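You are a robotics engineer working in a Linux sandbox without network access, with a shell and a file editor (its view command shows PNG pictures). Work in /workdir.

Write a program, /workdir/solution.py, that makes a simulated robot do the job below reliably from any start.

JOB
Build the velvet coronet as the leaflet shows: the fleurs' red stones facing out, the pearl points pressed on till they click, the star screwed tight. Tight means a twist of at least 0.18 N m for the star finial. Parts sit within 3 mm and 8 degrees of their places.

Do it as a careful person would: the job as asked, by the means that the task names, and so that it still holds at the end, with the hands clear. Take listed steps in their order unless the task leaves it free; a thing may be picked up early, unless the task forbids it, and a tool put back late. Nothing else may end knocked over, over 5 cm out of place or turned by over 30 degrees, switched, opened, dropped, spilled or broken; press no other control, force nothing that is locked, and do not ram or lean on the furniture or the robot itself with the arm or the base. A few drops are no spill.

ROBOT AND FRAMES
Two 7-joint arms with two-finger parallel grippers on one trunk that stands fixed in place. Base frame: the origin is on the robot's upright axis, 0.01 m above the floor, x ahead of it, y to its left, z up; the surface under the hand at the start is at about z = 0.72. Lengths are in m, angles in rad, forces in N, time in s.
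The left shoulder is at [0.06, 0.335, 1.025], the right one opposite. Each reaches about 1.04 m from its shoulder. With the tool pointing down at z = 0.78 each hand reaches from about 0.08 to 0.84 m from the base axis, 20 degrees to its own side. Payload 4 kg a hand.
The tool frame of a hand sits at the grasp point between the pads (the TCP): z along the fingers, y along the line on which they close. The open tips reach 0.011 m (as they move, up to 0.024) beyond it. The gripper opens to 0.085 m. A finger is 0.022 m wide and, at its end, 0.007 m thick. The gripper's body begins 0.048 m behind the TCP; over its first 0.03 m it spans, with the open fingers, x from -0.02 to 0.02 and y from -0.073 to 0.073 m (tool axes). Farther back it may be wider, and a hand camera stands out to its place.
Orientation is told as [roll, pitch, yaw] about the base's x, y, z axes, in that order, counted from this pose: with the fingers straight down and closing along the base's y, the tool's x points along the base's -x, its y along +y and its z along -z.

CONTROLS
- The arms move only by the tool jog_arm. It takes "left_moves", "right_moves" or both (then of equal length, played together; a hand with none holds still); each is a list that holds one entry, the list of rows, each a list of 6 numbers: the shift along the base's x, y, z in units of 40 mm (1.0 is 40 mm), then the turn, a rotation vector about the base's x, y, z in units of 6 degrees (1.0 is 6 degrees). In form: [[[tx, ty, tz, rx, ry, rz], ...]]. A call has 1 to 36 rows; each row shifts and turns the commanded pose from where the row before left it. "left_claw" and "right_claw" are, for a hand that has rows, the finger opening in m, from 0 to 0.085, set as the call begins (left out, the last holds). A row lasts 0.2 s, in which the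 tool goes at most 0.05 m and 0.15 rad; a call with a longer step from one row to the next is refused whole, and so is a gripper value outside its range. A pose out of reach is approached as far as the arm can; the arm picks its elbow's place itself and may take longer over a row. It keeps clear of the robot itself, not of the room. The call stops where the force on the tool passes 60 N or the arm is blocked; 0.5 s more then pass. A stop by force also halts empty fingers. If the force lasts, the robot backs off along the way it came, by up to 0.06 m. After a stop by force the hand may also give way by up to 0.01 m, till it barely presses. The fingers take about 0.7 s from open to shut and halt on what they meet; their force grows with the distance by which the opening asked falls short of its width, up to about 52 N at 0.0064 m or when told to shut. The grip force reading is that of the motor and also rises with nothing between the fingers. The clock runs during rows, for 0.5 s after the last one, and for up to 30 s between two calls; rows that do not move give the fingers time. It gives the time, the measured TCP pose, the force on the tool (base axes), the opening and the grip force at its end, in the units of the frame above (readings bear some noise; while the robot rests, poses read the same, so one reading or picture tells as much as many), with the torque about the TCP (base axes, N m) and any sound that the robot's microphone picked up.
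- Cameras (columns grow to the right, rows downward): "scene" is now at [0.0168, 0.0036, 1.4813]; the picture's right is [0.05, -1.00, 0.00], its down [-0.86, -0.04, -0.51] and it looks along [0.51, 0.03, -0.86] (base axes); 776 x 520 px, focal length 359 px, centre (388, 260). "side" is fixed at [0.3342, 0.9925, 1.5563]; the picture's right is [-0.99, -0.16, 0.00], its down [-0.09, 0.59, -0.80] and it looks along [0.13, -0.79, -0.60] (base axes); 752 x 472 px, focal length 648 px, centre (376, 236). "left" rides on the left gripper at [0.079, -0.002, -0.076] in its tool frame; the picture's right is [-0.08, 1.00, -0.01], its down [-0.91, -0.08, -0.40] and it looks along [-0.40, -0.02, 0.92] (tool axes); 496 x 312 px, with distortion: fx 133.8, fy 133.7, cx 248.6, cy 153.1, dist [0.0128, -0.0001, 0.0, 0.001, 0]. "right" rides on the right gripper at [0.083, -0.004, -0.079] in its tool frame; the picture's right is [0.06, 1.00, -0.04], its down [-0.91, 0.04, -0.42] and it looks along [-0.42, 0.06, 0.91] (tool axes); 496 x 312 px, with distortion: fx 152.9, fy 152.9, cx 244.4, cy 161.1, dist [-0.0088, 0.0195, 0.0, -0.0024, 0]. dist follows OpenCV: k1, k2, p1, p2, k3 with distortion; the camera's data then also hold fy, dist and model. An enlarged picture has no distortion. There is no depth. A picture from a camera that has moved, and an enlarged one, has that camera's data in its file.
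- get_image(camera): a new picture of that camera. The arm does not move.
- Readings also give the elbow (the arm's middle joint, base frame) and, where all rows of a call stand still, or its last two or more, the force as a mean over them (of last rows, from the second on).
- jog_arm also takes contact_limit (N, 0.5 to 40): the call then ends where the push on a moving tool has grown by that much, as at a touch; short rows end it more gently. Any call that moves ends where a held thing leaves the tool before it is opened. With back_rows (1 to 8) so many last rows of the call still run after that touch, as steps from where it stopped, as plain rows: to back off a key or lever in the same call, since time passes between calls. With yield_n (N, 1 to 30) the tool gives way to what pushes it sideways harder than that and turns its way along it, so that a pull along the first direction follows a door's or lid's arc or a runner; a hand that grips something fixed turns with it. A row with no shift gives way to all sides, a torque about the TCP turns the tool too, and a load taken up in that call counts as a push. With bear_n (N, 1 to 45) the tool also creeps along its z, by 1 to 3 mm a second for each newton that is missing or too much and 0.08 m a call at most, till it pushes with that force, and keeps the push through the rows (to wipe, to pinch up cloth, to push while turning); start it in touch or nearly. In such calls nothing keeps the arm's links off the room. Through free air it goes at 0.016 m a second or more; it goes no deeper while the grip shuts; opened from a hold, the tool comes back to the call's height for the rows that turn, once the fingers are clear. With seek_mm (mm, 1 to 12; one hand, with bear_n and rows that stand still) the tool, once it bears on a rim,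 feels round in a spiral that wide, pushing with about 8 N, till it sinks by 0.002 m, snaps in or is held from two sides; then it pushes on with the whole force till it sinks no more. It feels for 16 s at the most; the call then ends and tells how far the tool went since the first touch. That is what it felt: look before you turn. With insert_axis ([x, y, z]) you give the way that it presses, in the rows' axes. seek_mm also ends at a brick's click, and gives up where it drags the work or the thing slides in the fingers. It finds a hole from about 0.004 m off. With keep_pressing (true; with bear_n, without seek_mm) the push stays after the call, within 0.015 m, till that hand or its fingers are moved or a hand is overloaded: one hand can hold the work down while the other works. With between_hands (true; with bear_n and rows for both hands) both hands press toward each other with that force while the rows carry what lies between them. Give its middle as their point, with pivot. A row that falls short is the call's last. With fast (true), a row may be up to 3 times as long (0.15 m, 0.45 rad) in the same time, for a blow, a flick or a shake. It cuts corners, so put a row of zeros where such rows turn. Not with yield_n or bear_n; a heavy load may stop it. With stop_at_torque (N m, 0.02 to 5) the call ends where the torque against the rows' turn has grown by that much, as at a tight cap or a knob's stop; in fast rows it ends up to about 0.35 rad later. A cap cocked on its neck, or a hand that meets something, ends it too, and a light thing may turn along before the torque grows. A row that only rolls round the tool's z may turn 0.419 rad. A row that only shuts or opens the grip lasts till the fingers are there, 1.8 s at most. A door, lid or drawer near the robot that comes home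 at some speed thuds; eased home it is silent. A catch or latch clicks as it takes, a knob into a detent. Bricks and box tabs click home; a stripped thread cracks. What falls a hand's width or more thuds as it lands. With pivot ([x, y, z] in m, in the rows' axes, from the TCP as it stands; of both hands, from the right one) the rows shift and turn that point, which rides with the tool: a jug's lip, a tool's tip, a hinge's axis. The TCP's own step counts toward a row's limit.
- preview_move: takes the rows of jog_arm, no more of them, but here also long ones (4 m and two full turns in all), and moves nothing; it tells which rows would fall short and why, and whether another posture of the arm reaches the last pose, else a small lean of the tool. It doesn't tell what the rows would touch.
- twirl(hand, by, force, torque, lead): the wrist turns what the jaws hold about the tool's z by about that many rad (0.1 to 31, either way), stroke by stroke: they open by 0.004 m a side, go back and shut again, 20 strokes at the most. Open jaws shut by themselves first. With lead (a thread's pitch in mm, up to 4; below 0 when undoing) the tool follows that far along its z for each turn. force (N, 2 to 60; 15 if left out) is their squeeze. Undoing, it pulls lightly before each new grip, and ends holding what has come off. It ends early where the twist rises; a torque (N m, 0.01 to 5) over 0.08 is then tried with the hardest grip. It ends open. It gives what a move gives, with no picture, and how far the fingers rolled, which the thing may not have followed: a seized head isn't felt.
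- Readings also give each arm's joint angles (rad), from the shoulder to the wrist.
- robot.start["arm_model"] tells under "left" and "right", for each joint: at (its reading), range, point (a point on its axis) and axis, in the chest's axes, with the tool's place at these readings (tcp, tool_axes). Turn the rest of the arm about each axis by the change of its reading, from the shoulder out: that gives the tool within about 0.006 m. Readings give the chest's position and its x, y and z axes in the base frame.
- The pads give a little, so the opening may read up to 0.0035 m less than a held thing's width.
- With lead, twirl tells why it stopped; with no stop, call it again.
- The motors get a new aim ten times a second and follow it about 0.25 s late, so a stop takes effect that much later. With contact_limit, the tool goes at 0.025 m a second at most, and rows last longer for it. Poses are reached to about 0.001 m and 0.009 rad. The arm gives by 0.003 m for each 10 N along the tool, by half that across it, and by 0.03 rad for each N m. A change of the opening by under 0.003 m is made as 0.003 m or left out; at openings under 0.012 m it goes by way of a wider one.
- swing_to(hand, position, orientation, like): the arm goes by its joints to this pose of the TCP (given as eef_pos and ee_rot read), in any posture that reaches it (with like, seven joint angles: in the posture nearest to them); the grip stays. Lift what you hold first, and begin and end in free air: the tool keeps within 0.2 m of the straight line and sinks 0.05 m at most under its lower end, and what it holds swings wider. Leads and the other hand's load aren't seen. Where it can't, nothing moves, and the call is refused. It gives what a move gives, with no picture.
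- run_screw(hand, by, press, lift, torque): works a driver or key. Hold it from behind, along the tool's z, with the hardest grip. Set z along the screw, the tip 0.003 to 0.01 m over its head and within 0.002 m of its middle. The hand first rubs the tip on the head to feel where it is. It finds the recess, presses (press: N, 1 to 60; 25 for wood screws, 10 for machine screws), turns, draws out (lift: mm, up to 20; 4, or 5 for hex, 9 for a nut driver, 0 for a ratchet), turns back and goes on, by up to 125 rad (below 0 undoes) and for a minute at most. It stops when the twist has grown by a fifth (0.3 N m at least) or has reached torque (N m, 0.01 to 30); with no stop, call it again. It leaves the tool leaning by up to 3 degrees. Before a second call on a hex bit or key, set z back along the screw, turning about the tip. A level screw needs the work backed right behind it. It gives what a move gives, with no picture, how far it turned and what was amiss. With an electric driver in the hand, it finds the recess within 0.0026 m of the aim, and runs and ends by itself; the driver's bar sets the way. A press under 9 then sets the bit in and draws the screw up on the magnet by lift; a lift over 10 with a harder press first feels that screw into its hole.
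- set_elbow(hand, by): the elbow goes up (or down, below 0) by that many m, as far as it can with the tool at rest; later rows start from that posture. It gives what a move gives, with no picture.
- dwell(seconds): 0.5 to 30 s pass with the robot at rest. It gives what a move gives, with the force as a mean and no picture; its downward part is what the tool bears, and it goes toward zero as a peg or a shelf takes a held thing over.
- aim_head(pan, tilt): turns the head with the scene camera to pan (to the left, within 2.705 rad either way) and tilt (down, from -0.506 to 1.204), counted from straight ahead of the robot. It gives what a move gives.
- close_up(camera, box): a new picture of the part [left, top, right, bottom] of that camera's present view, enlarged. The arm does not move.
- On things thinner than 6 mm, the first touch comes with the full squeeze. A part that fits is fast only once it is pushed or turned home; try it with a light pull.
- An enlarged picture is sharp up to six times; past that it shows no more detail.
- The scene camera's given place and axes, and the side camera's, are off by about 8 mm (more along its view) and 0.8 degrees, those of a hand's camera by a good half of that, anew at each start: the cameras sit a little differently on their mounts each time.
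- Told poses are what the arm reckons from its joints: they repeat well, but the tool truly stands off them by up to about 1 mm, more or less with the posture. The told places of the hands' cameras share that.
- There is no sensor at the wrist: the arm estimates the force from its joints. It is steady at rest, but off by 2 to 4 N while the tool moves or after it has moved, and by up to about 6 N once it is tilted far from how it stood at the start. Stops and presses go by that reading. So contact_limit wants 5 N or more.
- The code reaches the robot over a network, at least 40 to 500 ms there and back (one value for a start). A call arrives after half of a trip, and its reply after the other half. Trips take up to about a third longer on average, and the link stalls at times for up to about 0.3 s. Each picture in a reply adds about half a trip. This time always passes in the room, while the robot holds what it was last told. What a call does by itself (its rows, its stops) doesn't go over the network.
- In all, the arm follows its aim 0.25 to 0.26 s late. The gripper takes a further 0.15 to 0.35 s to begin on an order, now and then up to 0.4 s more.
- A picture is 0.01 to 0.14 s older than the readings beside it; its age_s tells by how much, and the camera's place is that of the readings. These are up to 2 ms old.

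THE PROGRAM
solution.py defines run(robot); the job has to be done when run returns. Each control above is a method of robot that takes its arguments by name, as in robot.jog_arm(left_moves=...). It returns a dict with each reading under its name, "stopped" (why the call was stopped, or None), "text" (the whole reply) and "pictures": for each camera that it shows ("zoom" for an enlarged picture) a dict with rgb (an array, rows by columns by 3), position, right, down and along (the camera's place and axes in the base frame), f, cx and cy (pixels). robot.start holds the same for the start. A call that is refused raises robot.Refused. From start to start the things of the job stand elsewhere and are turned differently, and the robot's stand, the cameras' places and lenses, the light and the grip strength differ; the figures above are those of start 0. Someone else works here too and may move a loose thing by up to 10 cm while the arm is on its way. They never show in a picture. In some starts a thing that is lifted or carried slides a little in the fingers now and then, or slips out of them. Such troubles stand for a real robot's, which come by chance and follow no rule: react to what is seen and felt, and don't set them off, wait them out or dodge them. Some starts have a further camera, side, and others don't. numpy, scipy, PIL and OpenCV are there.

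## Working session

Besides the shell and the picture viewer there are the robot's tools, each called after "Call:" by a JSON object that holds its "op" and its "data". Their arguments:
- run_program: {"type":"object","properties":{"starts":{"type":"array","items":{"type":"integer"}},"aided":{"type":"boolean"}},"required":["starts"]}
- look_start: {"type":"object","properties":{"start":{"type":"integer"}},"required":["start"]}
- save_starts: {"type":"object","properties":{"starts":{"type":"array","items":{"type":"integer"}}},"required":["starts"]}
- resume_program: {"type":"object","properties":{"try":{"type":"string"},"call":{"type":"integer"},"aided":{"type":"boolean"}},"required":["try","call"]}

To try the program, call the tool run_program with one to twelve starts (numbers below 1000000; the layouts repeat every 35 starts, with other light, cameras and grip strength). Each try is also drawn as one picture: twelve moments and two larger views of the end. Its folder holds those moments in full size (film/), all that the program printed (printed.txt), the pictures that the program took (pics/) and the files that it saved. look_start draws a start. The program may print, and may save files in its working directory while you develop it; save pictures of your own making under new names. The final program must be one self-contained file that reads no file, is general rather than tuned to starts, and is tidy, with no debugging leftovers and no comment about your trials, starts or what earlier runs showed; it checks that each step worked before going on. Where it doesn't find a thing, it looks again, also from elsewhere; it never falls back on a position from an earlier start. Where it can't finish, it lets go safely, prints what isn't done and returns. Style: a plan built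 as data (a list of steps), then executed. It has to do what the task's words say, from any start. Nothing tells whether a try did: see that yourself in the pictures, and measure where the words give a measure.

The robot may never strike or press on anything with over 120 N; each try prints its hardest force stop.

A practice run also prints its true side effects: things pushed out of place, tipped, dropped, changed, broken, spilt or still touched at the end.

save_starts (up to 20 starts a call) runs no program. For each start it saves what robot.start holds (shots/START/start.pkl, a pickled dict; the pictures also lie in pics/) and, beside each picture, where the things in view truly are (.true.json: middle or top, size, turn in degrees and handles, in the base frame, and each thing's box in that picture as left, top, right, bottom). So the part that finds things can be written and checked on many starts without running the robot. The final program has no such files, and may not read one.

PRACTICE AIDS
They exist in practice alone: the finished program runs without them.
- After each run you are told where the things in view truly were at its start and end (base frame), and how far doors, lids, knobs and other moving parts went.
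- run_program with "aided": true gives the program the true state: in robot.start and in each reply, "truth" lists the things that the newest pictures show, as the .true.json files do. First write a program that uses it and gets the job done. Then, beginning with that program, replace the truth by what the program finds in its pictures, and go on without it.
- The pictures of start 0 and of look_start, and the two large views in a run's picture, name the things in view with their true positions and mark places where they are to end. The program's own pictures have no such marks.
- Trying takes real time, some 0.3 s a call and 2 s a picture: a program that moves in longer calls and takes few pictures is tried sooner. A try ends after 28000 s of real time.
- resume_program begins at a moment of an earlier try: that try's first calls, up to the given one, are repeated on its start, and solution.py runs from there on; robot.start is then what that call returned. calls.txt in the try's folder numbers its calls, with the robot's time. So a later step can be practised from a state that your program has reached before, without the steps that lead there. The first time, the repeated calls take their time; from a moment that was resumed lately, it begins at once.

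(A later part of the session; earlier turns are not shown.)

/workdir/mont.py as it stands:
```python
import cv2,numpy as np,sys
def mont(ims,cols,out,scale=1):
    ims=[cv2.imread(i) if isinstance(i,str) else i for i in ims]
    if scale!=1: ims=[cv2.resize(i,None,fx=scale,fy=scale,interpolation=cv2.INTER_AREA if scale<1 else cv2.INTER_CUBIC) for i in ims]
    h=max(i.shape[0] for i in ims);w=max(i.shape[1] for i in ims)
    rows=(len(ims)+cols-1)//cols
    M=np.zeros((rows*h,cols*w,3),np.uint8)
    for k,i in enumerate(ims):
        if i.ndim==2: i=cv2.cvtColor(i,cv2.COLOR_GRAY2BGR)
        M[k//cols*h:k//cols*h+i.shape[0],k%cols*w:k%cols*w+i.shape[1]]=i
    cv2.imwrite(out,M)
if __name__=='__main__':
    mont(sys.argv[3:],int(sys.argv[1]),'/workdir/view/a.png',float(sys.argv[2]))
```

Call:
{"op": "run_program", "data": {"starts": [7], "aided": true}}

```text
start 7: the program ran to its end; ended at 344 s after 137 calls; force stops 0; side effects: none; picture: runs/006_start7/film.png
truly, at the start (base frame, m): coronet band middle [0.454, 0.066, 0.809], turned -76.0 degrees; velvet dome middle [0.331, 0.258, 0.772], turned -76.0 degrees; silver arch middle [0.438, 0.285, 0.776], turned -76.0 degrees; gold arch middle [0.499, 0.3, 0.779], turned -76.0 degrees; gold fleur middle [0.39, -0.102, 0.766], turned 104.0 degrees; gold fleur middle [0.457, -0.085, 0.766], turned 104.0 degrees; gold fleur middle [0.524, -0.068, 0.766], turned 104.0 degrees; gold fleur middle [0.591, -0.051, 0.766], turned 104.0 degrees; gold collar middle [0.441, -0.216, 0.739], turned -76.0 degrees; blue orb middle [0.499, -0.299, 0.739], turned 139.0 degrees; pearl point middle [0.398, -0.218, 0.741], turned 162.0 degrees; pearl point middle [0.568, -0.296, 0.732], turned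 -113.0 degrees; pearl point middle [0.419, -0.287, 0.732], turned -118.0 degrees; pearl point middle [0.605, -0.108, 0.751], turned -76.0 degrees; star finial middle [0.599, -0.176, 0.753], turned -76.0 degrees; coronet leaflet middle [0.733, 0.164, 0.858], turned -72.0 degrees
truly, at the end (base frame, m): coronet band middle [0.448, 0.065, 0.809], turned -77.0 degrees; velvet dome middle [0.448, 0.066, 0.791], turned -76.0 degrees; silver arch middle [0.447, 0.065, 0.796], turned -76.0 degrees; gold arch middle [0.448, 0.065, 0.799], turned -167.0 degrees; gold fleur middle [0.39, -0.102, 0.766], turned 104.0 degrees; gold fleur middle [0.43, 0.137, 0.79], turned 103.0 degrees; gold fleur middle [0.524, -0.068, 0.766], turned 104.0 degrees; gold fleur middle [0.591, -0.051, 0.766], turned 104.0 degrees; gold collar middle [0.448, 0.065, 0.845], turned -77.0 degrees; blue orb middle [0.448, 0.065, 0.863], turned 138.0 degrees; pearl point middle [0.398, -0.218, 0.741], turned 162.0 degrees; pearl point middle [0.568, -0.296, 0.732], turned -113.0 degrees; pearl point middle [0.419, -0.287, 0.732], turned -118.0 degrees; pearl point middle [0.41, 0.004, 0.794], turned -75.0 degrees; star finial middle [0.448, 0.065, 0.899], turned -165.0 degrees
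 -0.34, 0.05] op 0.0056 92.3 stopped in row 6 (right hand): the force on the tool changed by as much as was asked; the commanded pose now lies on the row's line, as far along as the tool got {"right joints allow a turn about the tool's z of": [6.283, -1.047], 'stopped in row 6 (right hand)': "the force on the tool changed by as much as was asked; the commanded pose now lies on the row's line, as far along as the tool got"}
twirl t225 [ -1.5  -3.5 184.9] F [-1.6, -1.6, -0.5] T [0.34, -0.31, -0.01] op 0.0129 0.7 None {'left_mean force': [-0.74, -0.81, -1.15], 'right_mean force': [-1.65, -1.49, -1.31], 'fingers rolled': 6.283, 'strokes': 3}
clock: 225.2
left_eef_pos: [0.401, 0.4495, 1.0797]
left_ee_rot: [0.0, 0.0, 0.244]
left_force: [-0.8, -0.7, -1.1]
left_mean force: [-0.74, -0.81, -1.15]
left_ft_torque: [0.17, -0.11, -0.16]
left_opening: 0.0305
left_grip_force: 0.1
left_joint angles: [-1.328, 0.443, -1.457, 1.592, 0.442, 1.503, 2.747
twirl t272 [ -1.4  -4.5 184.6] F [-3.5, -2.7, 0.9] T [0.48, -0.51, 0.05] op 0.0129 0.1 None {'left_mean force': [-1.01, -0.45, -1.21], 'right_mean force': [-3.47, -2.79, 0.88], 'fingers rolled': 6.283, 'strokes': 4}
clock: 271.8
left_eef_pos: [0.401, 0.4495, 1.0797]
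left_ee_rot: [0.0, 0.0, 0.244]
left_force: [-1.0, -0.5, -1.3]
left_mean force: [-1.01, -0.45, -1.21]
left_ft_torque: [0.19, -0.14, -0.14]
left_opening: 0.0305
left_grip_force: 0.1
left_joint angles: [-1.328, 0.443, -1.457, 1.592, 0.442, 1.503, 2.747
twirl t305 [ -1.6  -3.9 183.7] F [-2.4, -1.6, -0.1] T [0.32, -0.47, 0.01] op 0.0129 0.3 None {'left_mean force': [-0.79, -0.68, -1.37], 'right_mean force': [-2.51, -1.42, 0.01], 'fingers rolled': 6.283, 'strokes': 4}
clock: 305.3
left_eef_pos: [0.401, 0.4495, 1.0797]
left_ee_rot: [0.0, 0.0, 0.244]
left_force: [-0.7, -0.5, -1.3]
left_mean force: [-0.79, -0.68, -1.37]
left_ft_torque: [0.22, -0.07, -0.12]
left_opening: 0.0305
left_grip_force: 0.1
left_joint angles: [-1.328, 0.443, -1.457, 1.592, 0.442, 1.503, 2.747
twirl t339 [ -1.9  -4.3 183.5] F [-1.9, -2.5, -0.1] T [0.51, -0.39, 0.02] op 0.0129 0.0 None {'left_mean force': [-1.11, 0.15, -1.27], 'right_mean force': [-2.04, -2.78, -0.46], 'fingers rolled': 6.283, 'strokes': 4}
clock: 338.7
left_eef_pos: [0.401, 0.4495, 1.0797]
left_ee_rot: [0.0, 0.0, 0.244]
left_force: [-1.1, 0.2, -1.2]
left_mean force: [-1.11, 0.15, -1.27]
left_ft_torque: [0.04, -0.08, -0.14]
left_opening: 0.0305
left_grip_force: 0.1
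left_joint angles: [-1.328, 0.443, -1.457, 1.592, 0.442, 1.503, 2.747]
```

```bash
cd /workdir && grep -E ' t[0-9]+ ' runs/006_start7/printed.txt | sed -e 's/stopped in row \([0-9]*\) ([a-z]* hand): the force on the tool changed.*got {/CONTACT{/' -e "s/'stopped in row.*got\"//" -e "s/'left_mean force': [^]]*], //" -e "s/joints allow a turn about the tool's z of/turn/" | cut -c1-260
```

```text
fleur at t7 [148.2 -32.9  72.4] F [-1.3, -2.2, 1.8] T [0.4, -0.33, 0.14] op 0.0196 0.0 None {"right turn": [6.283, -1.222]}
fleur grip t9 [147.6 -33.1  73.3] F [-1.4, -1.0, 1.1] T [0.49, -0.18, 0.04] op 0.0048 89.5 None {'right_mean force': [-1.29, -1.63, 1.2], "right turn": [6.283, -1.222]}
fleur lift t10 [147.4 -32.6  93.1] F [-1.5, -2.1, 0.2] T [0.27, -0.3, 0.12] op 0.0048 90.4 None {"right turn": [6.283, -1.222]}
fleur hover t15 [-70.5  -0.4 116.2] F [-1.4, -1.4, -0.3] T [0.26, -0.37, 0.17] op 0.0048 89.6 None {"right turn": [6.109, -1.047]}
fleur seat(98.0) t18 [-71.9  -0.4  97.2] F [-0.4, -1.4, 0.6] T [0.39, -0.1, 0.1] op 0.0048 90.5 CONTACT{"right turn": [6.109, -1.047], }
fleur open t20 [-71.9  -0.4  97.3] F [-0.4, -1.6, 0.1] T [0.37, -0.14, 0.09] op 0.0199 0.1 None {'right_mean force': [-0.33, -1.57, 0.2], "right turn": [6.109, -1.047]}
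pearl at t29 [202.2 102.   42. ] F [-2.7, -1.9, 1.4] T [0.24, -0.53, -0.04] op 0.03 0.1 None {"right turn": [6.283, -0.698]}
pearl grip t30 [202.3 102.   42.2] F [-2.8, -2.1, 1.5] T [0.25, -0.53, -0.01] op 0.0137 93.7 None {'right_mean force': [-2.79, -2.03, 1.3], "right turn": [6.283, -0.698]}
pearl lift t32 [201.9 103.7  62.8] F [-2.2, -3.2, -0.6] T [0.66, -0.35, -0.14] op 0.0137 93.6 None {"right turn": [6.283, -0.698]}
pearl hover t38 [ 50.5 -50.2  96.6] F [-1.6, -1.0, 1.7] T [0.28, -0.31, 0.07] op 0.0137 94.0 None {"right turn": [6.283, -1.222]}
pearl seat(84.0) t41 [ 49.9 -50.3  85. ] F [-2.6, -1.4, 2.5] T [0.17, -0.41, 0.07] op 0.0137 93.2 CONTACT{"right turn": [6.283, -1.222], }
pearl bear 15 t43 [ 49.9 -50.5  83.8] F [-3.2, -2.1, 14.0] T [0.2, -0.22, -0.05] op 0.0137 93.7 None {'right_mean force': [-3.38, -2.15, 12.71], "right turn": [6.283, -1.222], 'heard': 'snap'}
pearl bear 22 t45 [ 49.8 -50.4  83.8] F [-4.4, -3.9, 21.7] T [0.16, -0.21, -0.04] op 0.0137 94.3 None {'right_mean force': [-4.48, -3.91, 21.6], "right turn": [6.283, -1.222]}
pearl bear 30 t47 [ 49.4 -50.2  83.6] F [-6.5, -5.9, 29.6] T [0.18, -0.22, -0.01] op 0.0137 93.9 None {'right_mean force': [-6.28, -5.64, 28.96], "right turn": [6.283, -1.222]}
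pearl bear 38 t49 [ 49.4 -50.   83.5] F [-7.5, -7.8, 34.5] T [0.35, -0.22, 0.02] op 0.0137 93.9 None {'right_mean force': [-7.86, -7.75, 36.27], "right turn": [6.283, -1.222]}
pearl open t51 [ 49.3 -49.5  83.2] F [-2.5, -1.5, 0.4] T [0.34, -0.5, 0.01] op 0.0305 0.2 None {'right_mean force': [-2.84, -2.2, 0.95], "right turn": [6.283, -1.222]}
dome at t62 [-213.   -72.7   87.1] F [-0.5, 0.7, 0.4] T [-0.03, -0.02, 0.0] op 0.0356 0.1 None {"left turn": [1.745, -6.283]}
dome grip t64 [-213.2  -72.6   87.4] F [-0.6, 0.3, 0.1] T [-0.01, -0.02, 0.0] op 0.0171 93.5 None {'right_mean force': [-2.38, -1.59, 0.6], "left turn": [1.745, -6.283]}
dome lift t65 [-212.7  -71.1  107.2] F [1.4, -2.1, -1.2] T [0.35, 0.12, -0.02] op 0.0171 93.8 None {"left turn": [2.094, -6.283]}
dome hover t70 [  0.1  -0.3 240.1] F [-0.1, -0.8, -1.2] T [0.02, 0.0, -0.05] op 0.0171 93.9 None {"left turn": [1.745, -6.283]}
dome seat(106.0) t82 [ -0.5  -0.2 105.9] F [0.2, -1.4, 0.3] T [0.07, 0.12, 0.08] op 0.0171 93.3 CONTACT{"left turn": [1.745, -6.283], }
dome open t83 [ -0.5  -0.2 106. ] F [0.5, -1.7, 0.8] T [0.11, 0.15, 0.06] op 0.0347 0.1 None {'right_mean force': [-2.28, -2.56, 0.2], "left turn": [1.745, -6.283]}
silver at t92 [-244.5   36.7   97.2] F [-0.5, -1.9, -1.5] T [0.26, -0.02, -0.05] op 0.0297 0.0 None {"left turn": [2.967, -5.585]}
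silver grip t93 [-244.5   36.7   97. ] F [-0.6, -1.3, -1.3] T [0.14, 0.0, -0.06] op 0.0132 93.9 None {'right_mean force': [-2.25, -2.5, 0.52], "left turn": [2.967, -5.585]}
silver lift t94 [-244.5   36.7  117.2] F [0.6, -0.2, -1.7] T [0.13, 0.1, -0.12] op 0.0132 93.2 None {"left turn": [2.967, -5.585]}
silver hover t100 [-31.3  -0.2 196.7] F [-1.0, -1.0, -2.8] T [0.31, -0.11, -0.03] op 0.0132 93.3 None {"left turn": [3.316, -4.887]}
silver seat(116.0) t107 [-31.4  -0.6 115.9] F [-0.5, -0.2, 0.8] T [0.16, -0.09, 0.05] op 0.0132 93.6 CONTACT{"left turn": [3.316, -4.887], }
silver open t108 [-31.4  -0.6 116.1] F [-0.2, -1.0, -0.4] T [0.17, -0.05, 0.04] op 0.0305 0.6 None {'right_mean force': [-2.17, -2.1, 0.68], "left turn": [3.316, -4.887]}
gold at t115 [-245.    98.8  102.8] F [0.8, -0.1, -1.2] T [0.07, -0.1, 0.07] op 0.0305 0.1 None {"left turn": [2.793, -5.411]}
gold grip t117 [-244.6   98.2  102.6] F [0.7, -0.4, -0.7] T [0.09, -0.06, 0.07] op 0.0132 93.9 None {'right_mean force': [-1.56, -1.93, 0.57], "left turn": [2.793, -5.411]}
gold lift t118 [-243.9   99.3  123.2] F [0.0, -1.0, -1.5] T [0.23, 0.0, 0.02] op 0.0132 94.0 None {"left turn": [2.793, -5.411]}
gold hover t125 [ -0.1  31.7 202.4] F [-1.2, -0.1, -2.7] T [0.11, -0.23, -0.02] op 0.0132 93.6 None {"left turn": [1.571, -6.283]}
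gold seat(121.7) t132 [  0.2  32.1 121.6] F [-0.9, 2.5, 6.1] T [-0.07, 0.24, 0.03] op 0.0132 93.8 None {"left turn": [1.571, -6.283]}
gold open t134 [  0.2  32.  121.6] F [-0.5, 0.3, -1.9] T [-0.01, -0.05, 0.09] op 0.0305 0.1 None {'right_mean force': [-1.51, -0.98, 0.83], "left turn": [1.571, -6.283]}
collar at t144 [266.4 -78.8  24.4] F [-0.9, -3.0, 0.8] T [0.52, -0.21, -0.03] op 0.0456 0.1 None {"right turn": [6.283, -1.047]}
collar grip t146 [266.2 -78.9  24.4] F [-1.1, -3.3, 0.7] T [0.52, -0.42, -0.2] op 0.0305 94.1 None {'right_mean force': [-0.98, -2.86, 0.78], "right turn": [6.283, -1.047]}
collar lift t147 [267.  -79.3  44.5] F [-1.7, -1.8, 0.4] T [0.32, -0.25, 0.03] op 0.0305 93.9 None {"right turn": [6.283, -1.047]}
collar hover t153 [  0.1  -0.1 178. ] F [-2.7, -1.9, 1.1] T [0.21, -0.48, 0.05] op 0.0305 93.7 None {"right turn": [6.283, -1.047]}
collar seat(128.5) t158 [ -0.   -0.2 128.5] F [-1.5, 0.2, 1.8] T [0.17, -0.26, -0.02] op 0.0305 93.8 CONTACT{"right turn": [6.283, -1.222], }
collar open t159 [  0.4  -0.1 128.2] F [-1.5, -0.6, 0.6] T [0.11, -0.3, 0.04] op 0.0451 0.8 None {'right_mean force': [-1.44, -0.43, 0.77], "right turn": [6.283, -1.222]}
orb at t166 [359.6 -43.8  21.2] F [-0.7, -3.1, 0.9] T [0.41, -0.22, 0.0] op 0.0501 0.1 None {"right turn": [6.283, -0.698]}
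orb grip t168 [359.8 -43.7  21.6] F [-0.6, -3.1, 1.3] T [0.43, -0.21, 0.0] op 0.0308 93.8 None {'right_mean force': [-0.69, -3.06, 1.16], "right turn": [6.283, -0.698]}
orb lift t169 [359.8 -44.6  41.2] F [-1.8, -1.7, -0.3] T [0.41, -0.38, 0.01] op 0.0308 94.1 None {"right turn": [6.283, -0.698]}
orb hover t176 [ -0.6  -0.9 180.7] F [-0.3, -1.5, 0.9] T [0.35, -0.1, 0.11] op 0.0308 93.9 None {"right turn": [6.283, -1.047]}
orb seat(142.5) t181 [ -0.3   0.9 143.4] F [-2.4, -3.2, 0.4] T [0.54, -0.39, 0.03] op 0.0308 93.4 CONTACT{"right turn": [6.283, -1.222], }
orb open t182 [ -0.4   0.9 143.3] F [-2.1, -3.1, -0.3] T [0.57, -0.43, 0.04] op 0.0504 0.1 None {'right_mean force': [-2.18, -3.07, -0.17], "right turn": [6.283, -1.222]}
star at t189 [266.   80.3  41.6] F [-2.0, -3.7, 1.1] T [0.52, -0.51, 0.09] op 0.0249 0.1 None {"right turn": [5.236, -2.269]}
star grip t191 [266.1  80.5  41.8] F [-1.7, -3.6, 1.2] T [0.48, -0.53, 0.15] op 0.0056 92.5 None {'right_mean force': [-1.85, -3.65, 1.19], "right turn": [5.236, -2.269]}
star lift t192 [266.   81.2  62.7] F [-2.3, -0.2, -0.4] T [0.05, -0.34, 0.05] op 0.0056 92.5 None {"right turn": [5.236, -2.269]}
star hover t200 [  0.1  -0.2 194.7] F [-2.0, -2.3, -0.5] T [0.35, -0.23, -0.04] op 0.0056 92.3 None {"right turn": [6.283, -1.047]}
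star seat(182.0) t202 [ -0.5   0.9 186.2] F [0.6, 1.8, 1.2] T [0.16, -0.34, 0.05] op 0.0056 92.3 CONTACT{"right turn": [6.283, -1.047], }
twirl t225 [ -1.5  -3.5 184.9] F [-1.6, -1.6, -0.5] T [0.34, -0.31, -0.01] op 0.0129 0.7 None {'right_mean force': [-1.65, -1.49, -1.31], 'fingers rolled': 6.283, 'strokes': 3}
twirl t272 [ -1.4  -4.5 184.6] F [-3.5, -2.7, 0.9] T [0.48, -0.51, 0.05] op 0.0129 0.1 None {'right_mean force': [-3.47, -2.79, 0.88], 'fingers rolled': 6.283, 'strokes': 4}
twirl t305 [ -1.6  -3.9 183.7] F [-2.4, -1.6, -0.1] T [0.32, -0.47, 0.01] op 0.0129 0.3 None {'right_mean force': [-2.51, -1.42, 0.01], 'fingers rolled': 6.283, 'strokes': 4}
twirl t339 [ -1.9  -4.3 183.5] F [-1.9, -2.5, -0.1] T [0.51, -0.39, 0.02] op 0.0129 0.0 None {'right_mean force': [-2.04, -2.78, -0.46], 'fingers rolled': 6.283, 'strokes': 4}
```

View /workdir/runs/006_start7/film.png

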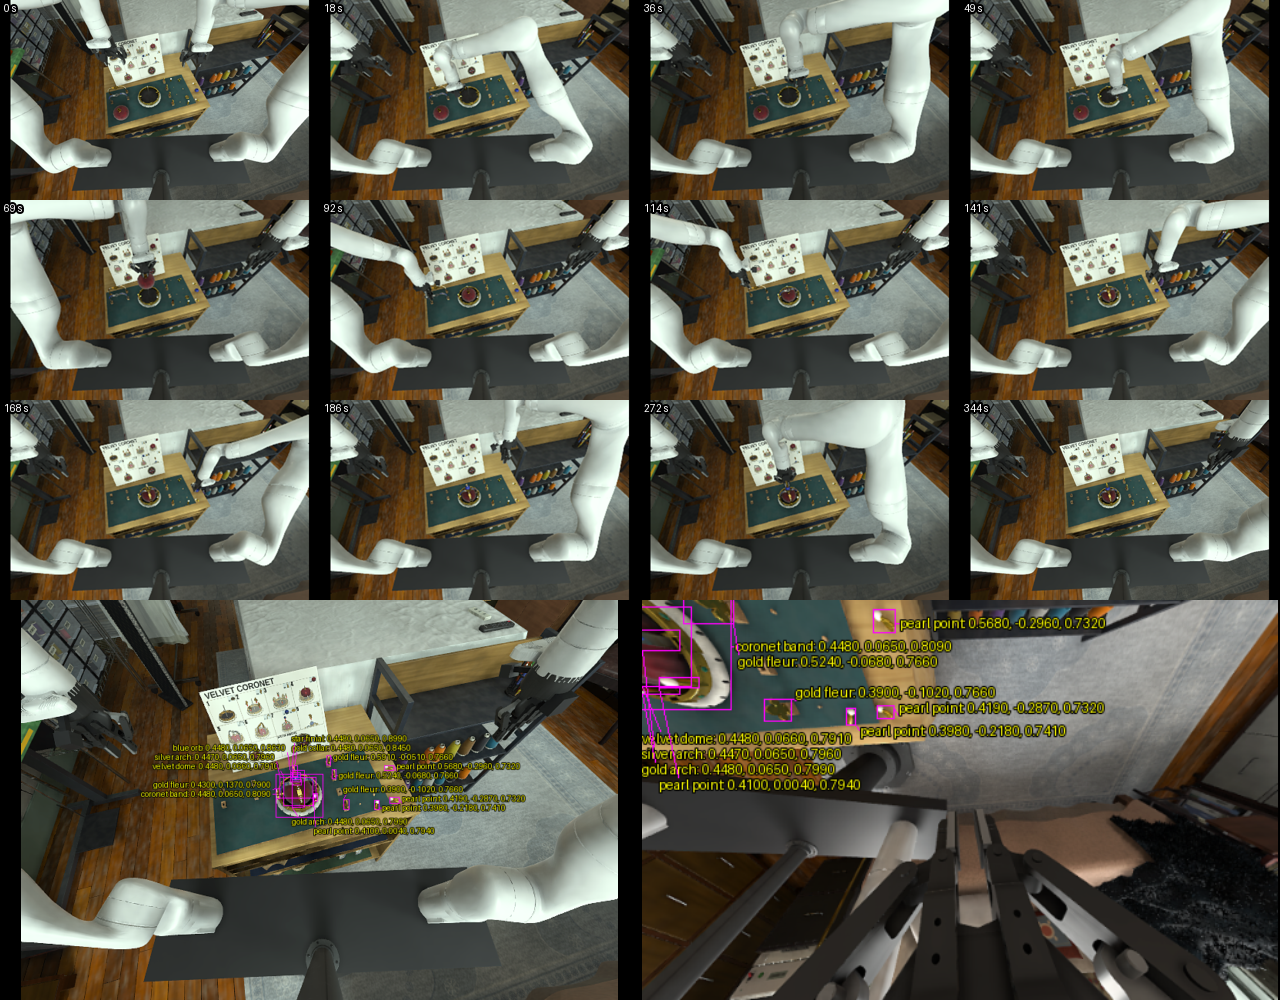

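```bash
cd /workdir && ls runs/006_start7/pics/*zoom.png | tail -8 | xargs python3 mont.py 4 0.8; grep -n "twirl" runs/006_start7/calls.txt | head; sed -n 120,130p runs/006_start7/calls.txt | cut -c1-200; python3 - <<'EOF'
import pickle
s,log=pickle.load(open('/workdir/runs/006_start7/log.pkl','rb'))
print([k for k in log[-2].keys()])
EOF
```

```text
127:127 225.2 s twirl
129:129 271.8 s twirl
131:131 305.3 s twirl
133:133 338.7 s twirl
120 198.3 s jog_arm
121 199.1 s jog_arm
122 199.9 s jog_arm
123 200.0 s close_up
124 200.2 s close_up
125 202.2 s jog_arm
126 202.3 s close_up
127 225.2 s twirl
128 225.3 s close_up
129 271.8 s twirl
130 271.9 s close_up
['stopped', 'text', 'clock', 'left_eef_pos', 'left_ee_rot', 'left_force', 'left_mean force', 'left_ft_torque', 'left_opening', 'left_grip_force', 'left_joint angles', 'left_elbow', 'right_eef_pos', 'right_ee_rot', 'right_force', 'right_mean force', 'right_ft_torque', 'right_opening', 'right_grip_force', 'right_joint angles', 'right_elbow', 'chest position', 'chest axes', 'head pan, tilt', 'fingers rolled', 'strokes', 'truth', 'pictures', '4.21 times; it has an f, cx and cy of its own', 'cam', 'tag', 'box']
```

View /workdir/view/a.png

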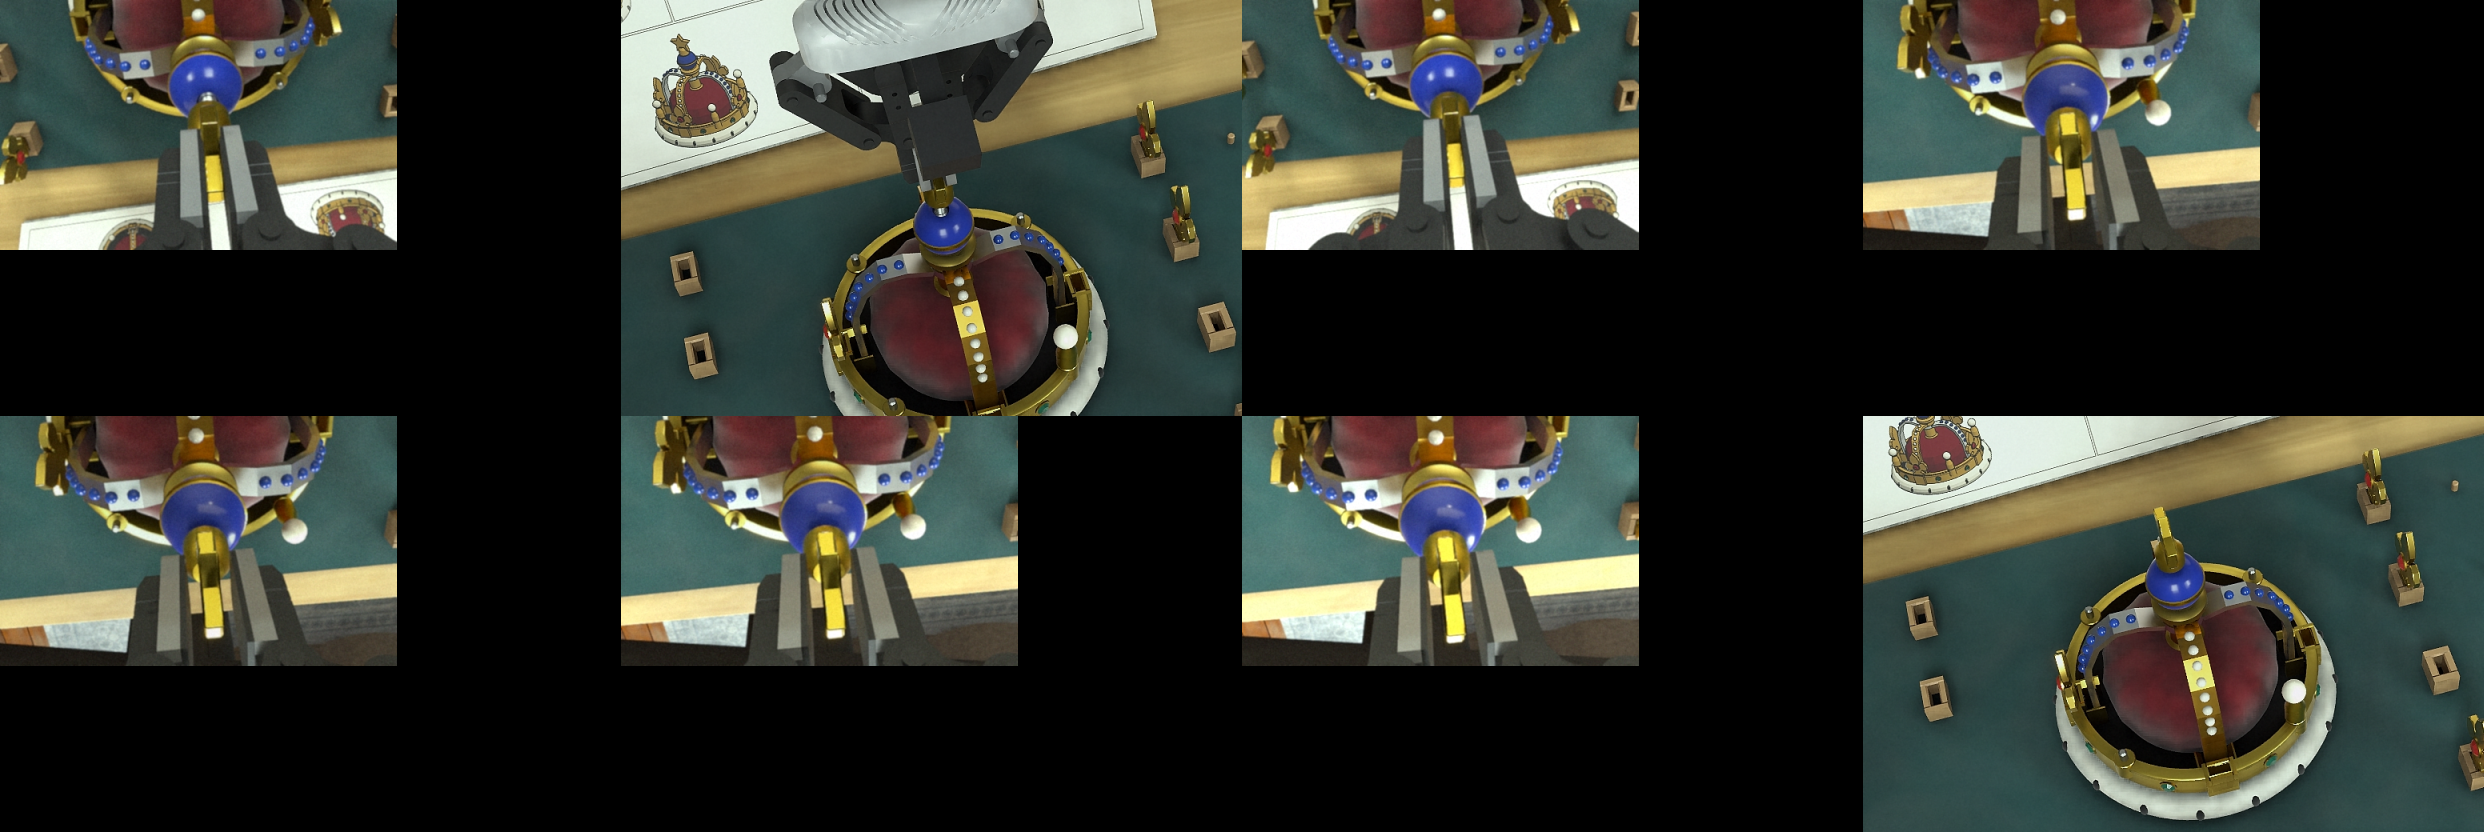

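```bash
cd /workdir && cat > dev/x5.py <<'EOF'
def run(robot):
    h='right'
    def tr():
        T=robot.get_image(camera='scene')['truth']
        if isinstance(T,dict): T=T['things']
        return [(n[:4],t['centre'],t['yaw'],t['tilt']) for n in('star finial','coronet band') for t in T if t['name']==n]
    def say(l,tag=''):
        print(tag,'t%.0f'%l['clock'],l[h+'_eef_pos'],l[h+'_ee_rot'],'F',l[h+'_force'],'T',l[h+'_ft_torque'],l[h+'_opening'],l['right_joint angles'][6],(l['stopped'] or '')[:70],l.get('heard'),tr())
    say(robot.dwell(seconds=.5))
    for stroke in range(5):
        for i in range(3):
            l=robot.jog_arm(right_moves=[[[0,0,0,0,0,-1.]]*10],bear_n=5.); say(l)
        robot.jog_arm(right_moves=[[[0]*6]],right_claw=.045)
        robot.jog_arm(right_moves=[[[0,0,0,0,0,3.]]*10])
        l=robot.jog_arm(right_moves=[[[0]*6]],right_claw=0.); say(l,'grip')
EOF
cat dev/xlib.py dev/x5.py > solution.py
```

```text
(no output)
```

Call:
{"op": "resume_program", "data": {"try": "006_start7", "call": 126, "aided": true}}

```text
start 7: the program ran to its end; ended at 282 s after 52 calls; force stops 0; side effects: coronet star is still touched; picture: runs/007_start7/film.png
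truly, at the start (base frame, m): coronet band middle [0.454, 0.066, 0.809], turned -76.0 degrees; velvet dome middle [0.331, 0.258, 0.772], turned -76.0 degrees; silver arch middle [0.438, 0.285, 0.776], turned -76.0 degrees; gold arch middle [0.499, 0.3, 0.779], turned -76.0 degrees; gold fleur middle [0.39, -0.102, 0.766], turned 104.0 degrees; gold fleur middle [0.457, -0.085, 0.766], turned 104.0 degrees; gold fleur middle [0.524, -0.068, 0.766], turned 104.0 degrees; gold fleur middle [0.591, -0.051, 0.766], turned 104.0 degrees; gold collar middle [0.441, -0.216, 0.739], turned -76.0 degrees; blue orb middle [0.499, -0.299, 0.739], turned 139.0 degrees; pearl point middle [0.398, -0.218, 0.741], turned 162.0 degrees; pearl point middle [0.568, -0.296, 0.732], turned -113.0 degrees; pearl point middle [0.419, -0.287, 0.732], turned -118.0 degrees; pearl point middle [0.605, -0.108, 0.751], turned -76.0 degrees; star finial middle [0.599, -0.176, 0.753], turned -76.0 degrees; coronet leaflet middle [0.733, 0.164, 0.858], turned -72.0 degrees
truly, at the end (base frame, m): coronet band middle [0.454, 0.066, 0.809], turned -76.0 degrees; velvet dome middle [0.454, 0.066, 0.791], turned -75.0 degrees; silver arch middle [0.453, 0.065, 0.796], turned -75.0 degrees; gold arch middle [0.454, 0.065, 0.799], turned -166.0 degrees; gold fleur middle [0.39, -0.102, 0.766], turned 104.0 degrees; gold fleur middle [0.435, 0.137, 0.79], turned 104.0 degrees; gold fleur middle [0.524, -0.068, 0.766], turned 104.0 degrees; gold fleur middle [0.591, -0.051, 0.766], turned 104.0 degrees; gold collar middle [0.454, 0.065, 0.845], turned -76.0 degrees; blue orb middle [0.454, 0.065, 0.863], turned 139.0 degrees; pearl point middle [0.398, -0.218, 0.741], turned 162.0 degrees; pearl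 point middle [0.568, -0.296, 0.732], turned -113.0 degrees; pearl point middle [0.419, -0.287, 0.732], turned -118.0 degrees; pearl point middle [0.417, 0.004, 0.794], turned -74.0 degrees; star finial middle [0.454, 0.066, 0.897], turned -166.0 degrees; coronet board middle [0.454, 0.066, 0.738], turned -76.0 degrees
ar', [0.454, 0.066, 0.899], 14.0, 0), ('coro', [0.454, 0.066, 0.809], -75.0, 0)]
 t238 [0.4541, 0.0664, 0.9182] [0.004, 0.0, -0.796] F [0.7, 0.0, 5.6] T [0.13, -0.27, 0.05] 0.0056 0.956  None [('star', [0.454, 0.066, 0.899], -46.0, 0), ('coro', [0.454, 0.066, 0.809], -75.0, 0)]
 t241 [0.4542, 0.0663, 0.9181] [0.003, 0.007, -1.845] F [-0.5, -0.5, 4.8] T [0.26, -0.24, 0.05] 0.0056 0.017  None [('star', [0.454, 0.066, 0.899], -106.0, 0), ('coro', [0.454, 0.066, 0.809], -75.0, 0)]
 t244 [0.4543, 0.0663, 0.918] [-0.002, 0.005, -2.896] F [-1.0, -1.9, 4.0] T [0.18, -0.33, 0.02] 0.0056 -0.901  None [('star', [0.454, 0.066, 0.898], -166.0, 0), ('coro', [0.454, 0.066, 0.809], -75.0, 0)]
grip t251 [0.4532, 0.0657, 0.9179] [0.0, 0.0, 0.248] F [-0.4, -2.1, 3.4] T [0.25, -0.22, -0.05] 0.0056 1.943  None [('star', [0.454, 0.066, 0.898], -166.0, 0), ('coro', [0.454, 0.066, 0.809], -75.0, 0)]
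 t254 [0.4532, 0.0667, 0.9181] [0.003, 0.0, -0.794] F [1.0, -0.7, 5.4] T [0.26, 0.18, 0.06] 0.0056 0.991  None [('star', [0.454, 0.066, 0.898], 134.0, 0), ('coro', [0.454, 0.066, 0.809], -75.0, 0)]
 t257 [0.4544, 0.0668, 0.9177] [0.002, 0.007, -1.843] F [-1.6, 0.2, 7.3] T [0.06, -0.52, 0.06] 0.0056 0.061  None [('star', [0.454, 0.066, 0.898], 74.0, 0), ('coro', [0.454, 0.066, 0.809], -75.0, 0)]
 t260 [0.4548, 0.0662, 0.9175] [-0.002, 0.003, -2.892] F [-0.6, -0.5, 3.1] T [0.28, -0.59, 0.06] 0.0056 -0.85  None [('star', [0.454, 0.066, 0.898], 14.0, 0), ('coro', [0.454, 0.066, 0.809], -75.0, 0)]
grip t266 [0.4535, 0.0658, 0.9177] [0.002, -0.003, 0.251] F [0.2, -2.2, 6.2] T [0.33, 0.0, -0.08] 0.0056 1.92  None [('star', [0.454, 0.066, 0.898], 14.0, 0), ('coro', [0.454, 0.066, 0.809], -76.0, 0)]
 t269 [0.4535, 0.0664, 0.9174] [0.002, 0.0, -0.799] F [-1.0, -0.6, 3.6] T [0.05, -0.44, 0.16] 0.0056 0.955  None [('star', [0.454, 0.066, 0.898], -46.0, 0), ('coro', [0.454, 0.066, 0.809], -76.0, 0)]
 t272 [0.4542, 0.0665, 0.9173] [0.002, 0.002, -1.845] F [0.6, 0.1, 4.7] T [0.03, -0.17, 0.15] 0.0056 0.019  None [('star', [0.454, 0.066, 0.898], -106.0, 0), ('coro', [0.454, 0.066, 0.809], -76.0, 0)]
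 t275 [0.4545, 0.066, 0.9171] [-0.002, 0.005, -2.892] F [-1.3, -1.9, 5.8] T [0.29, -0.12, 0.0] 0.0056 -0.894  None [('star', [0.454, 0.066, 0.897], -166.0, 0), ('coro', [0.454, 0.066, 0.809], -76.0, 0)]
grip t282 [0.4532, 0.0657, 0.9171] [0.0, -0.003, 0.248] F [-2.1, -2.0, 5.0] T [0.39, -0.38, 0.06] 0.0056 1.941  None [('star', [0.454, 0.066, 0.897], -166.0, 0), ('coro', [0.454, 0.066, 0.809], -76.0, 0)]
```

```bash
cd /workdir && head -9 runs/007_start7/printed.txt | cut -c1-220; tail -2 runs/007_start7/calls.txt; sed -i 's/range(5)/range(7)/' dev/x5.py; cat dev/xlib.py dev/x5.py > solution.py
```

```text
 t204 [0.4546, 0.0667, 0.923] [0.0, -0.003, 0.246] F [0.6, 1.8, 1.2] T [0.13, -0.33, 0.06] 0.0056 2.087  None [('star', [0.454, 0.066, 0.9], 14.0, 0), ('coro', [0.454, 0.066, 0.809], -76.0, 0)]
 t206 [0.4544, 0.0659, 0.9226] [0.004, 0.0, -0.801] F [0.2, -0.7, 3.8] T [0.36, -0.08, 0.05] 0.0056 1.159  None [('star', [0.454, 0.066, 0.9], -46.0, 0), ('coro', [0.454, 0.066, 0.809], -76.0, 0)]
 t209 [0.4539, 0.0657, 0.9225] [0.0, 0.005, -1.841] F [-0.4, -2.1, 7.0] T [0.23, 0.02, -0.12] 0.0056 0.248  None [('star', [0.454, 0.066, 0.899], -106.0, 0), ('coro', [0.454, 0.066, 0.809], -76.0, 0)]
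 t212 [0.4529, 0.0663, 0.9224] [-0.005, 0.007, -2.894] F [-2.1, 1.2, 4.4] T [0.07, -0.39, 0.04] 0.0056 -0.672  None [('star', [0.454, 0.066, 0.899], -166.0, 0), ('coro', [0.454, 0.066, 0.809], -76.0, 0)]
grip t220 [0.4533, 0.0663, 0.9191] [-0.002, 0.002, 0.248] F [-0.8, 2.6, 0.5] T [0.13, -0.18, -0.03] 0.0056 1.941  None [('star', [0.454, 0.066, 0.899], -166.0, 0), ('coro', [0.454, 0.066, 0.809], -76.0, 0)]
 t223 [0.4535, 0.0669, 0.9193] [0.002, 0.003, -0.799] F [-2.2, 0.7, 4.7] T [0.34, -0.15, 0.05] 0.0056 0.984  None [('star', [0.454, 0.066, 0.899], 134.0, 0), ('coro', [0.454, 0.066, 0.809], -76.0, 0)]
 t226 [0.4543, 0.0669, 0.919] [0.002, 0.005, -1.848] F [2.1, 0.5, 4.0] T [0.35, 0.16, 0.02] 0.0056 0.052  None [('star', [0.454, 0.066, 0.899], 74.0, 0), ('coro', [0.454, 0.066, 0.809], -76.0, 0)]
 t228 [0.4546, 0.0665, 0.9191] [-0.004, 0.006, -2.89] F [-0.9, 1.0, 4.9] T [0.38, -0.01, 0.07] 0.0056 -0.855  None [('star', [0.454, 0.066, 0.899], 14.0, 0), ('coro', [0.454, 0.066, 0.809], -76.0, 0)]
grip t236 [0.454, 0.0662, 0.9184] [0.0, -0.002, 0.246] F [-1.9, -0.5, 3.7] T [0.08, -0.48, 0.07] 0.0056 1.916  None [('star', [0.454, 0.066, 0.899], 14.0, 0), ('coro', [0.454, 0.066, 0.809], -75.0, 0)]
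177 281.9 s jog_arm
178 282.0 s get_image
```

Call:
{"op": "resume_program", "data": {"try": "007_start7", "call": 178, "aided": true}}

```text
start 7: the program ran to its end; ended at 392 s after 72 calls; force stops 0; side effects: coronet star is still touched; picture: runs/008_start7/film.png
truly, at the start (base frame, m): coronet band middle [0.454, 0.066, 0.809], turned -76.0 degrees; velvet dome middle [0.331, 0.258, 0.772], turned -76.0 degrees; silver arch middle [0.438, 0.285, 0.776], turned -76.0 degrees; gold arch middle [0.499, 0.3, 0.779], turned -76.0 degrees; gold fleur middle [0.39, -0.102, 0.766], turned 104.0 degrees; gold fleur middle [0.457, -0.085, 0.766], turned 104.0 degrees; gold fleur middle [0.524, -0.068, 0.766], turned 104.0 degrees; gold fleur middle [0.591, -0.051, 0.766], turned 104.0 degrees; gold collar middle [0.441, -0.216, 0.739], turned -76.0 degrees; blue orb middle [0.499, -0.299, 0.739], turned 139.0 degrees; pearl point middle [0.398, -0.218, 0.741], turned 162.0 degrees; pearl point middle [0.568, -0.296, 0.732], turned -113.0 degrees; pearl point middle [0.419, -0.287, 0.732], turned -118.0 degrees; pearl point middle [0.605, -0.108, 0.751], turned -76.0 degrees; star finial middle [0.599, -0.176, 0.753], turned -76.0 degrees; coronet leaflet middle [0.733, 0.164, 0.858], turned -72.0 degrees
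truly, at the end (base frame, m): coronet band middle [0.454, 0.065, 0.809], turned 38.0 degrees; velvet dome middle [0.454, 0.066, 0.791], turned 38.0 degrees; silver arch middle [0.455, 0.065, 0.796], turned 38.0 degrees; gold arch middle [0.455, 0.066, 0.799], turned -53.0 degrees; gold fleur middle [0.39, -0.102, 0.766], turned 104.0 degrees; gold fleur middle [0.396, 0.02, 0.79], turned -142.0 degrees; gold fleur middle [0.524, -0.068, 0.766], turned 104.0 degrees; gold fleur middle [0.59, -0.051, 0.766], turned 104.0 degrees; gold collar middle [0.455, 0.065, 0.844], turned 38.0 degrees; blue orb middle [0.454, 0.066, 0.863], turned -108.0 degrees; pearl point middle [0.398, -0.218, 0.741], turned 162.0 degrees; pearl point middle [0.568, -0.296, 0.732], turned -113.0 degrees; pearl point middle [0.419, -0.287, 0.732], turned -118.0 degrees; pearl point middle [0.525, 0.056, 0.794], turned 39.0 degrees; star finial middle [0.454, 0.065, 0.895], turned 15.0 degrees; coronet board middle [0.454, 0.066, 0.738], turned -76.0 degrees
star', [0.454, 0.066, 0.895], -166.0, 0), ('coro', [0.454, 0.066, 0.809], -76.0, 0)]
 t349 [0.4536, 0.0661, 0.9149] [0.002, -0.001, -0.796] F [-0.9, -0.2, 5.7] T [0.1, -0.17, -0.04] 0.0056 0.991  None [('star', [0.454, 0.066, 0.895], 134.0, 0), ('coro', [0.454, 0.066, 0.809], -76.0, 0)]
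 t352 [0.4539, 0.0661, 0.9147] [0.001, -0.002, -1.845] F [-0.5, 0.6, 5.9] T [0.09, -0.08, 0.1] 0.0056 0.063  None [('star', [0.454, 0.066, 0.895], 74.0, 0), ('coro', [0.454, 0.066, 0.809], -76.0, 0)]
 t354 [0.454, 0.0659, 0.9146] [0.0, 0.002, -2.892] F [-0.1, -1.2, 6.9] T [0.11, -0.17, -0.01] 0.0056 -0.85  None [('star', [0.454, 0.066, 0.895], 14.0, 0), ('coro', [0.454, 0.066, 0.809], -76.0, 0)]
grip t362 [0.4536, 0.0659, 0.9148] [0.001, -0.002, 0.25] F [-1.5, -1.7, 4.9] T [0.19, -0.29, -0.13] 0.0056 1.92  None [('star', [0.454, 0.066, 0.895], 14.0, 0), ('coro', [0.454, 0.066, 0.809], -76.0, 0)]
 t364 [0.4537, 0.0662, 0.9147] [0.0, -0.002, -0.785] F [-1.4, -1.9, 6.9] T [0.21, -0.53, 0.32] 0.0059 0.969  None [('star', [0.454, 0.066, 0.895], -45.0, 0), ('coro', [0.454, 0.066, 0.809], -76.0, 0)]
 t367 [0.4527, 0.0667, 0.9146] [0.002, 0.005, -1.827] F [-1.1, -1.4, 5.9] T [0.53, -0.19, 0.49] 0.0059 0.035  None [('star', [0.453, 0.066, 0.895], -104.0, 0), ('coro', [0.453, 0.066, 0.809], -99.0, 0)]
 t370 [0.4535, 0.0653, 0.9146] [-0.002, 0.003, -2.885] F [0.2, -2.6, 2.7] T [0.56, 0.1, 0.34] 0.0059 -0.885  None [('star', [0.453, 0.065, 0.895], -164.0, 0), ('coro', [0.453, 0.065, 0.809], -155.0, 0)]
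grip t377 [0.4536, 0.0653, 0.9145] [0.002, 0.004, 0.246] F [-0.9, -3.6, 3.1] T [0.42, -0.32, 0.02] 0.0056 1.943  None [('star', [0.453, 0.065, 0.895], -166.0, 0), ('coro', [0.453, 0.065, 0.809], -156.0, 0)]
 t380 [0.453, 0.0662, 0.9145] [-0.002, 0.003, -0.787] F [0.7, 1.9, 8.3] T [-0.09, 0.02, 0.56] 0.0059 1.0  None [('star', [0.453, 0.066, 0.895], 136.0, 0), ('coro', [0.453, 0.066, 0.809], 152.0, 0)]
 t383 [0.4536, 0.0655, 0.9145] [0.0, 0.004, -1.836] F [-1.7, -1.1, 6.4] T [0.29, -0.32, 0.42] 0.0059 0.07  None [('star', [0.454, 0.066, 0.895], 76.0, 0), ('coro', [0.454, 0.066, 0.809], 96.0, 0)]
 t386 [0.4537, 0.0652, 0.9146] [-0.002, 0.006, -2.884] F [0.4, -1.5, 1.9] T [0.33, -0.09, 0.27] 0.0059 -0.843  None [('star', [0.454, 0.065, 0.895], 15.0, 0), ('coro', [0.454, 0.065, 0.809], 38.0, 0)]
grip t392 [0.4535, 0.0657, 0.9142] [0.0, 0.002, 0.25] F [0.2, -1.7, 3.0] T [0.3, -0.31, -0.08] 0.0059 1.922  None [('star', [0.454, 0.065, 0.895], 15.0, 0), ('coro', [0.454, 0.065, 0.809], 38.0, 0)]
```

```bash
cd /workdir && head -16 runs/008_start7/printed.txt | sed -e "s/'star', //;s/'coro', //" | cut -c1-220
```

```text
 t283 [0.4533, 0.0659, 0.9173] [0.0, -0.004, 0.248] F [-2.1, -1.9, 5.1] T [0.38, -0.38, 0.06] 0.0056 1.941  None [([0.454, 0.066, 0.897], -166.0, 0), ([0.454, 0.066, 0.809], -76.0, 0)]
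 t286 [0.4535, 0.0664, 0.9169] [0.002, -0.004, -0.798] F [-1.0, 1.6, 3.9] T [-0.02, -0.18, -0.13] 0.0056 0.988  None [([0.454, 0.066, 0.897], 134.0, 0), ([0.454, 0.066, 0.809], -76.0, 0)]
 t289 [0.4541, 0.0664, 0.9166] [0.002, 0.005, -1.845] F [-0.4, -1.0, 7.0] T [0.38, -0.31, 0.03] 0.0056 0.059  None [([0.454, 0.066, 0.897], 74.0, 0), ([0.454, 0.066, 0.809], -76.0, 0)]
 t292 [0.4543, 0.066, 0.9165] [-0.002, 0.005, -2.888] F [-1.8, -2.1, 4.2] T [0.32, -0.47, -0.08] 0.0056 -0.85  None [([0.454, 0.066, 0.897], 14.0, 0), ([0.454, 0.066, 0.809], -76.0, 0)]
grip t299 [0.4538, 0.0658, 0.9168] [0.002, -0.004, 0.243] F [-1.2, -1.4, 6.5] T [0.22, -0.15, 0.0] 0.0056 1.915  None [([0.454, 0.066, 0.897], 14.0, 0), ([0.454, 0.066, 0.809], -76.0, 0)]
 t302 [0.4538, 0.0659, 0.9166] [0.002, -0.002, -0.801] F [-1.2, -2.5, 4.7] T [0.39, -0.18, 0.01] 0.0056 0.955  None [([0.454, 0.066, 0.897], -46.0, 0), ([0.454, 0.066, 0.809], -76.0, 0)]
 t305 [0.4538, 0.066, 0.9165] [0.001, 0.0, -1.848] F [-0.8, -2.3, 5.4] T [0.22, 0.0, 0.14] 0.0056 0.019  None [([0.454, 0.066, 0.897], -106.0, 0), ([0.454, 0.066, 0.809], -76.0, 0)]
 t308 [0.4538, 0.0661, 0.9163] [0.0, 0.0, -2.894] F [-0.8, -2.1, 4.6] T [0.21, -0.33, 0.06] 0.0056 -0.894  None [([0.454, 0.066, 0.896], -166.0, 0), ([0.454, 0.066, 0.809], -76.0, 0)]
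grip t315 [0.4535, 0.0658, 0.9162] [0.002, -0.002, 0.251] F [-1.1, -2.4, 4.6] T [0.36, -0.17, -0.02] 0.0056 1.95  None [([0.454, 0.066, 0.896], -166.0, 0), ([0.454, 0.066, 0.809], -76.0, 0)]
 t318 [0.4536, 0.0661, 0.916] [0.002, -0.002, -0.798] F [-1.3, -3.5, 5.5] T [0.42, -0.05, 0.14] 0.0056 0.995  None [([0.454, 0.066, 0.896], 134.0, 0), ([0.454, 0.066, 0.809], -76.0, 0)]
 t321 [0.4537, 0.0661, 0.9159] [0.002, 0.003, -1.841] F [-1.2, -0.9, 6.3] T [0.38, -0.2, 0.07] 0.0056 0.068  None [([0.454, 0.066, 0.896], 74.0, 0), ([0.454, 0.066, 0.809], -76.0, 0)]
 t324 [0.4538, 0.066, 0.9157] [-0.002, 0.005, -2.89] F [0.0, -1.5, 3.5] T [0.26, -0.35, -0.02] 0.0056 -0.843  None [([0.454, 0.066, 0.896], 14.0, 0), ([0.454, 0.066, 0.809], -76.0, 0)]
grip t331 [0.4537, 0.0659, 0.9155] [0.003, 0.0, 0.244] F [-2.2, -3.3, 2.9] T [0.47, -0.3, 0.09] 0.0056 1.918  None [([0.454, 0.066, 0.896], 14.0, 0), ([0.454, 0.066, 0.809], -75.0, 0)]
 t333 [0.4537, 0.0662, 0.9154] [0.002, 0.0, -0.799] F [0.6, -4.9, 5.2] T [0.68, 0.11, -0.07] 0.0056 0.958  None [([0.454, 0.066, 0.896], -46.0, 0), ([0.454, 0.066, 0.809], -76.0, 0)]
 t336 [0.4539, 0.0662, 0.9152] [0.002, 0.005, -1.843] F [-2.0, -3.0, 4.1] T [0.39, -0.35, -0.04] 0.0056 0.026  None [([0.454, 0.066, 0.896], -106.0, 0), ([0.454, 0.066, 0.809], -76.0, 0)]
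 t339 [0.454, 0.0661, 0.9151] [-0.004, 0.006, -2.896] F [1.0, -2.4, 3.0] T [0.46, -0.31, -0.08] 0.0056 -0.894  None [([0.454, 0.066, 0.895], -166.0, 0), ([0.454, 0.066, 0.809], -76.0, 0)]
```

```bash
cd /workdir && grep -E "^2(28|29|30|31) " runs/008_start7/calls.txt; cat > dev/x6.py <<'EOF'
def run(robot):
    h='right'
    def tr():
        T=robot.get_image(camera='scene')['truth']
        if isinstance(T,dict): T=T['things']
        return [t['yaw'] for n in('star finial','coronet band') for t in T if t['name']==n]
    def say(l,tag=''):
        print(tag,l[h+'_eef_pos'][2],round(np.degrees(l[h+'_ee_rot'][2]),2),'F',l[h+'_force'][2],'T',l[h+'_ft_torque'][2],l[h+'_opening'],(l['stopped'] or '')[:70],l.get('heard'),tr())
    say(robot.dwell(seconds=.5))
    for i in range(26):
        l=robot.jog_arm(right_moves=[[[0,0,0,0,0,-10/12]]*2],bear_n=30.); say(l,i*10+10)
EOF
cat dev/xlib.py dev/x6.py > solution.py
```

```text
228 360.1 s jog_arm
229 361.7 s jog_arm
230 361.8 s get_image
231 364.5 s jog_arm
```

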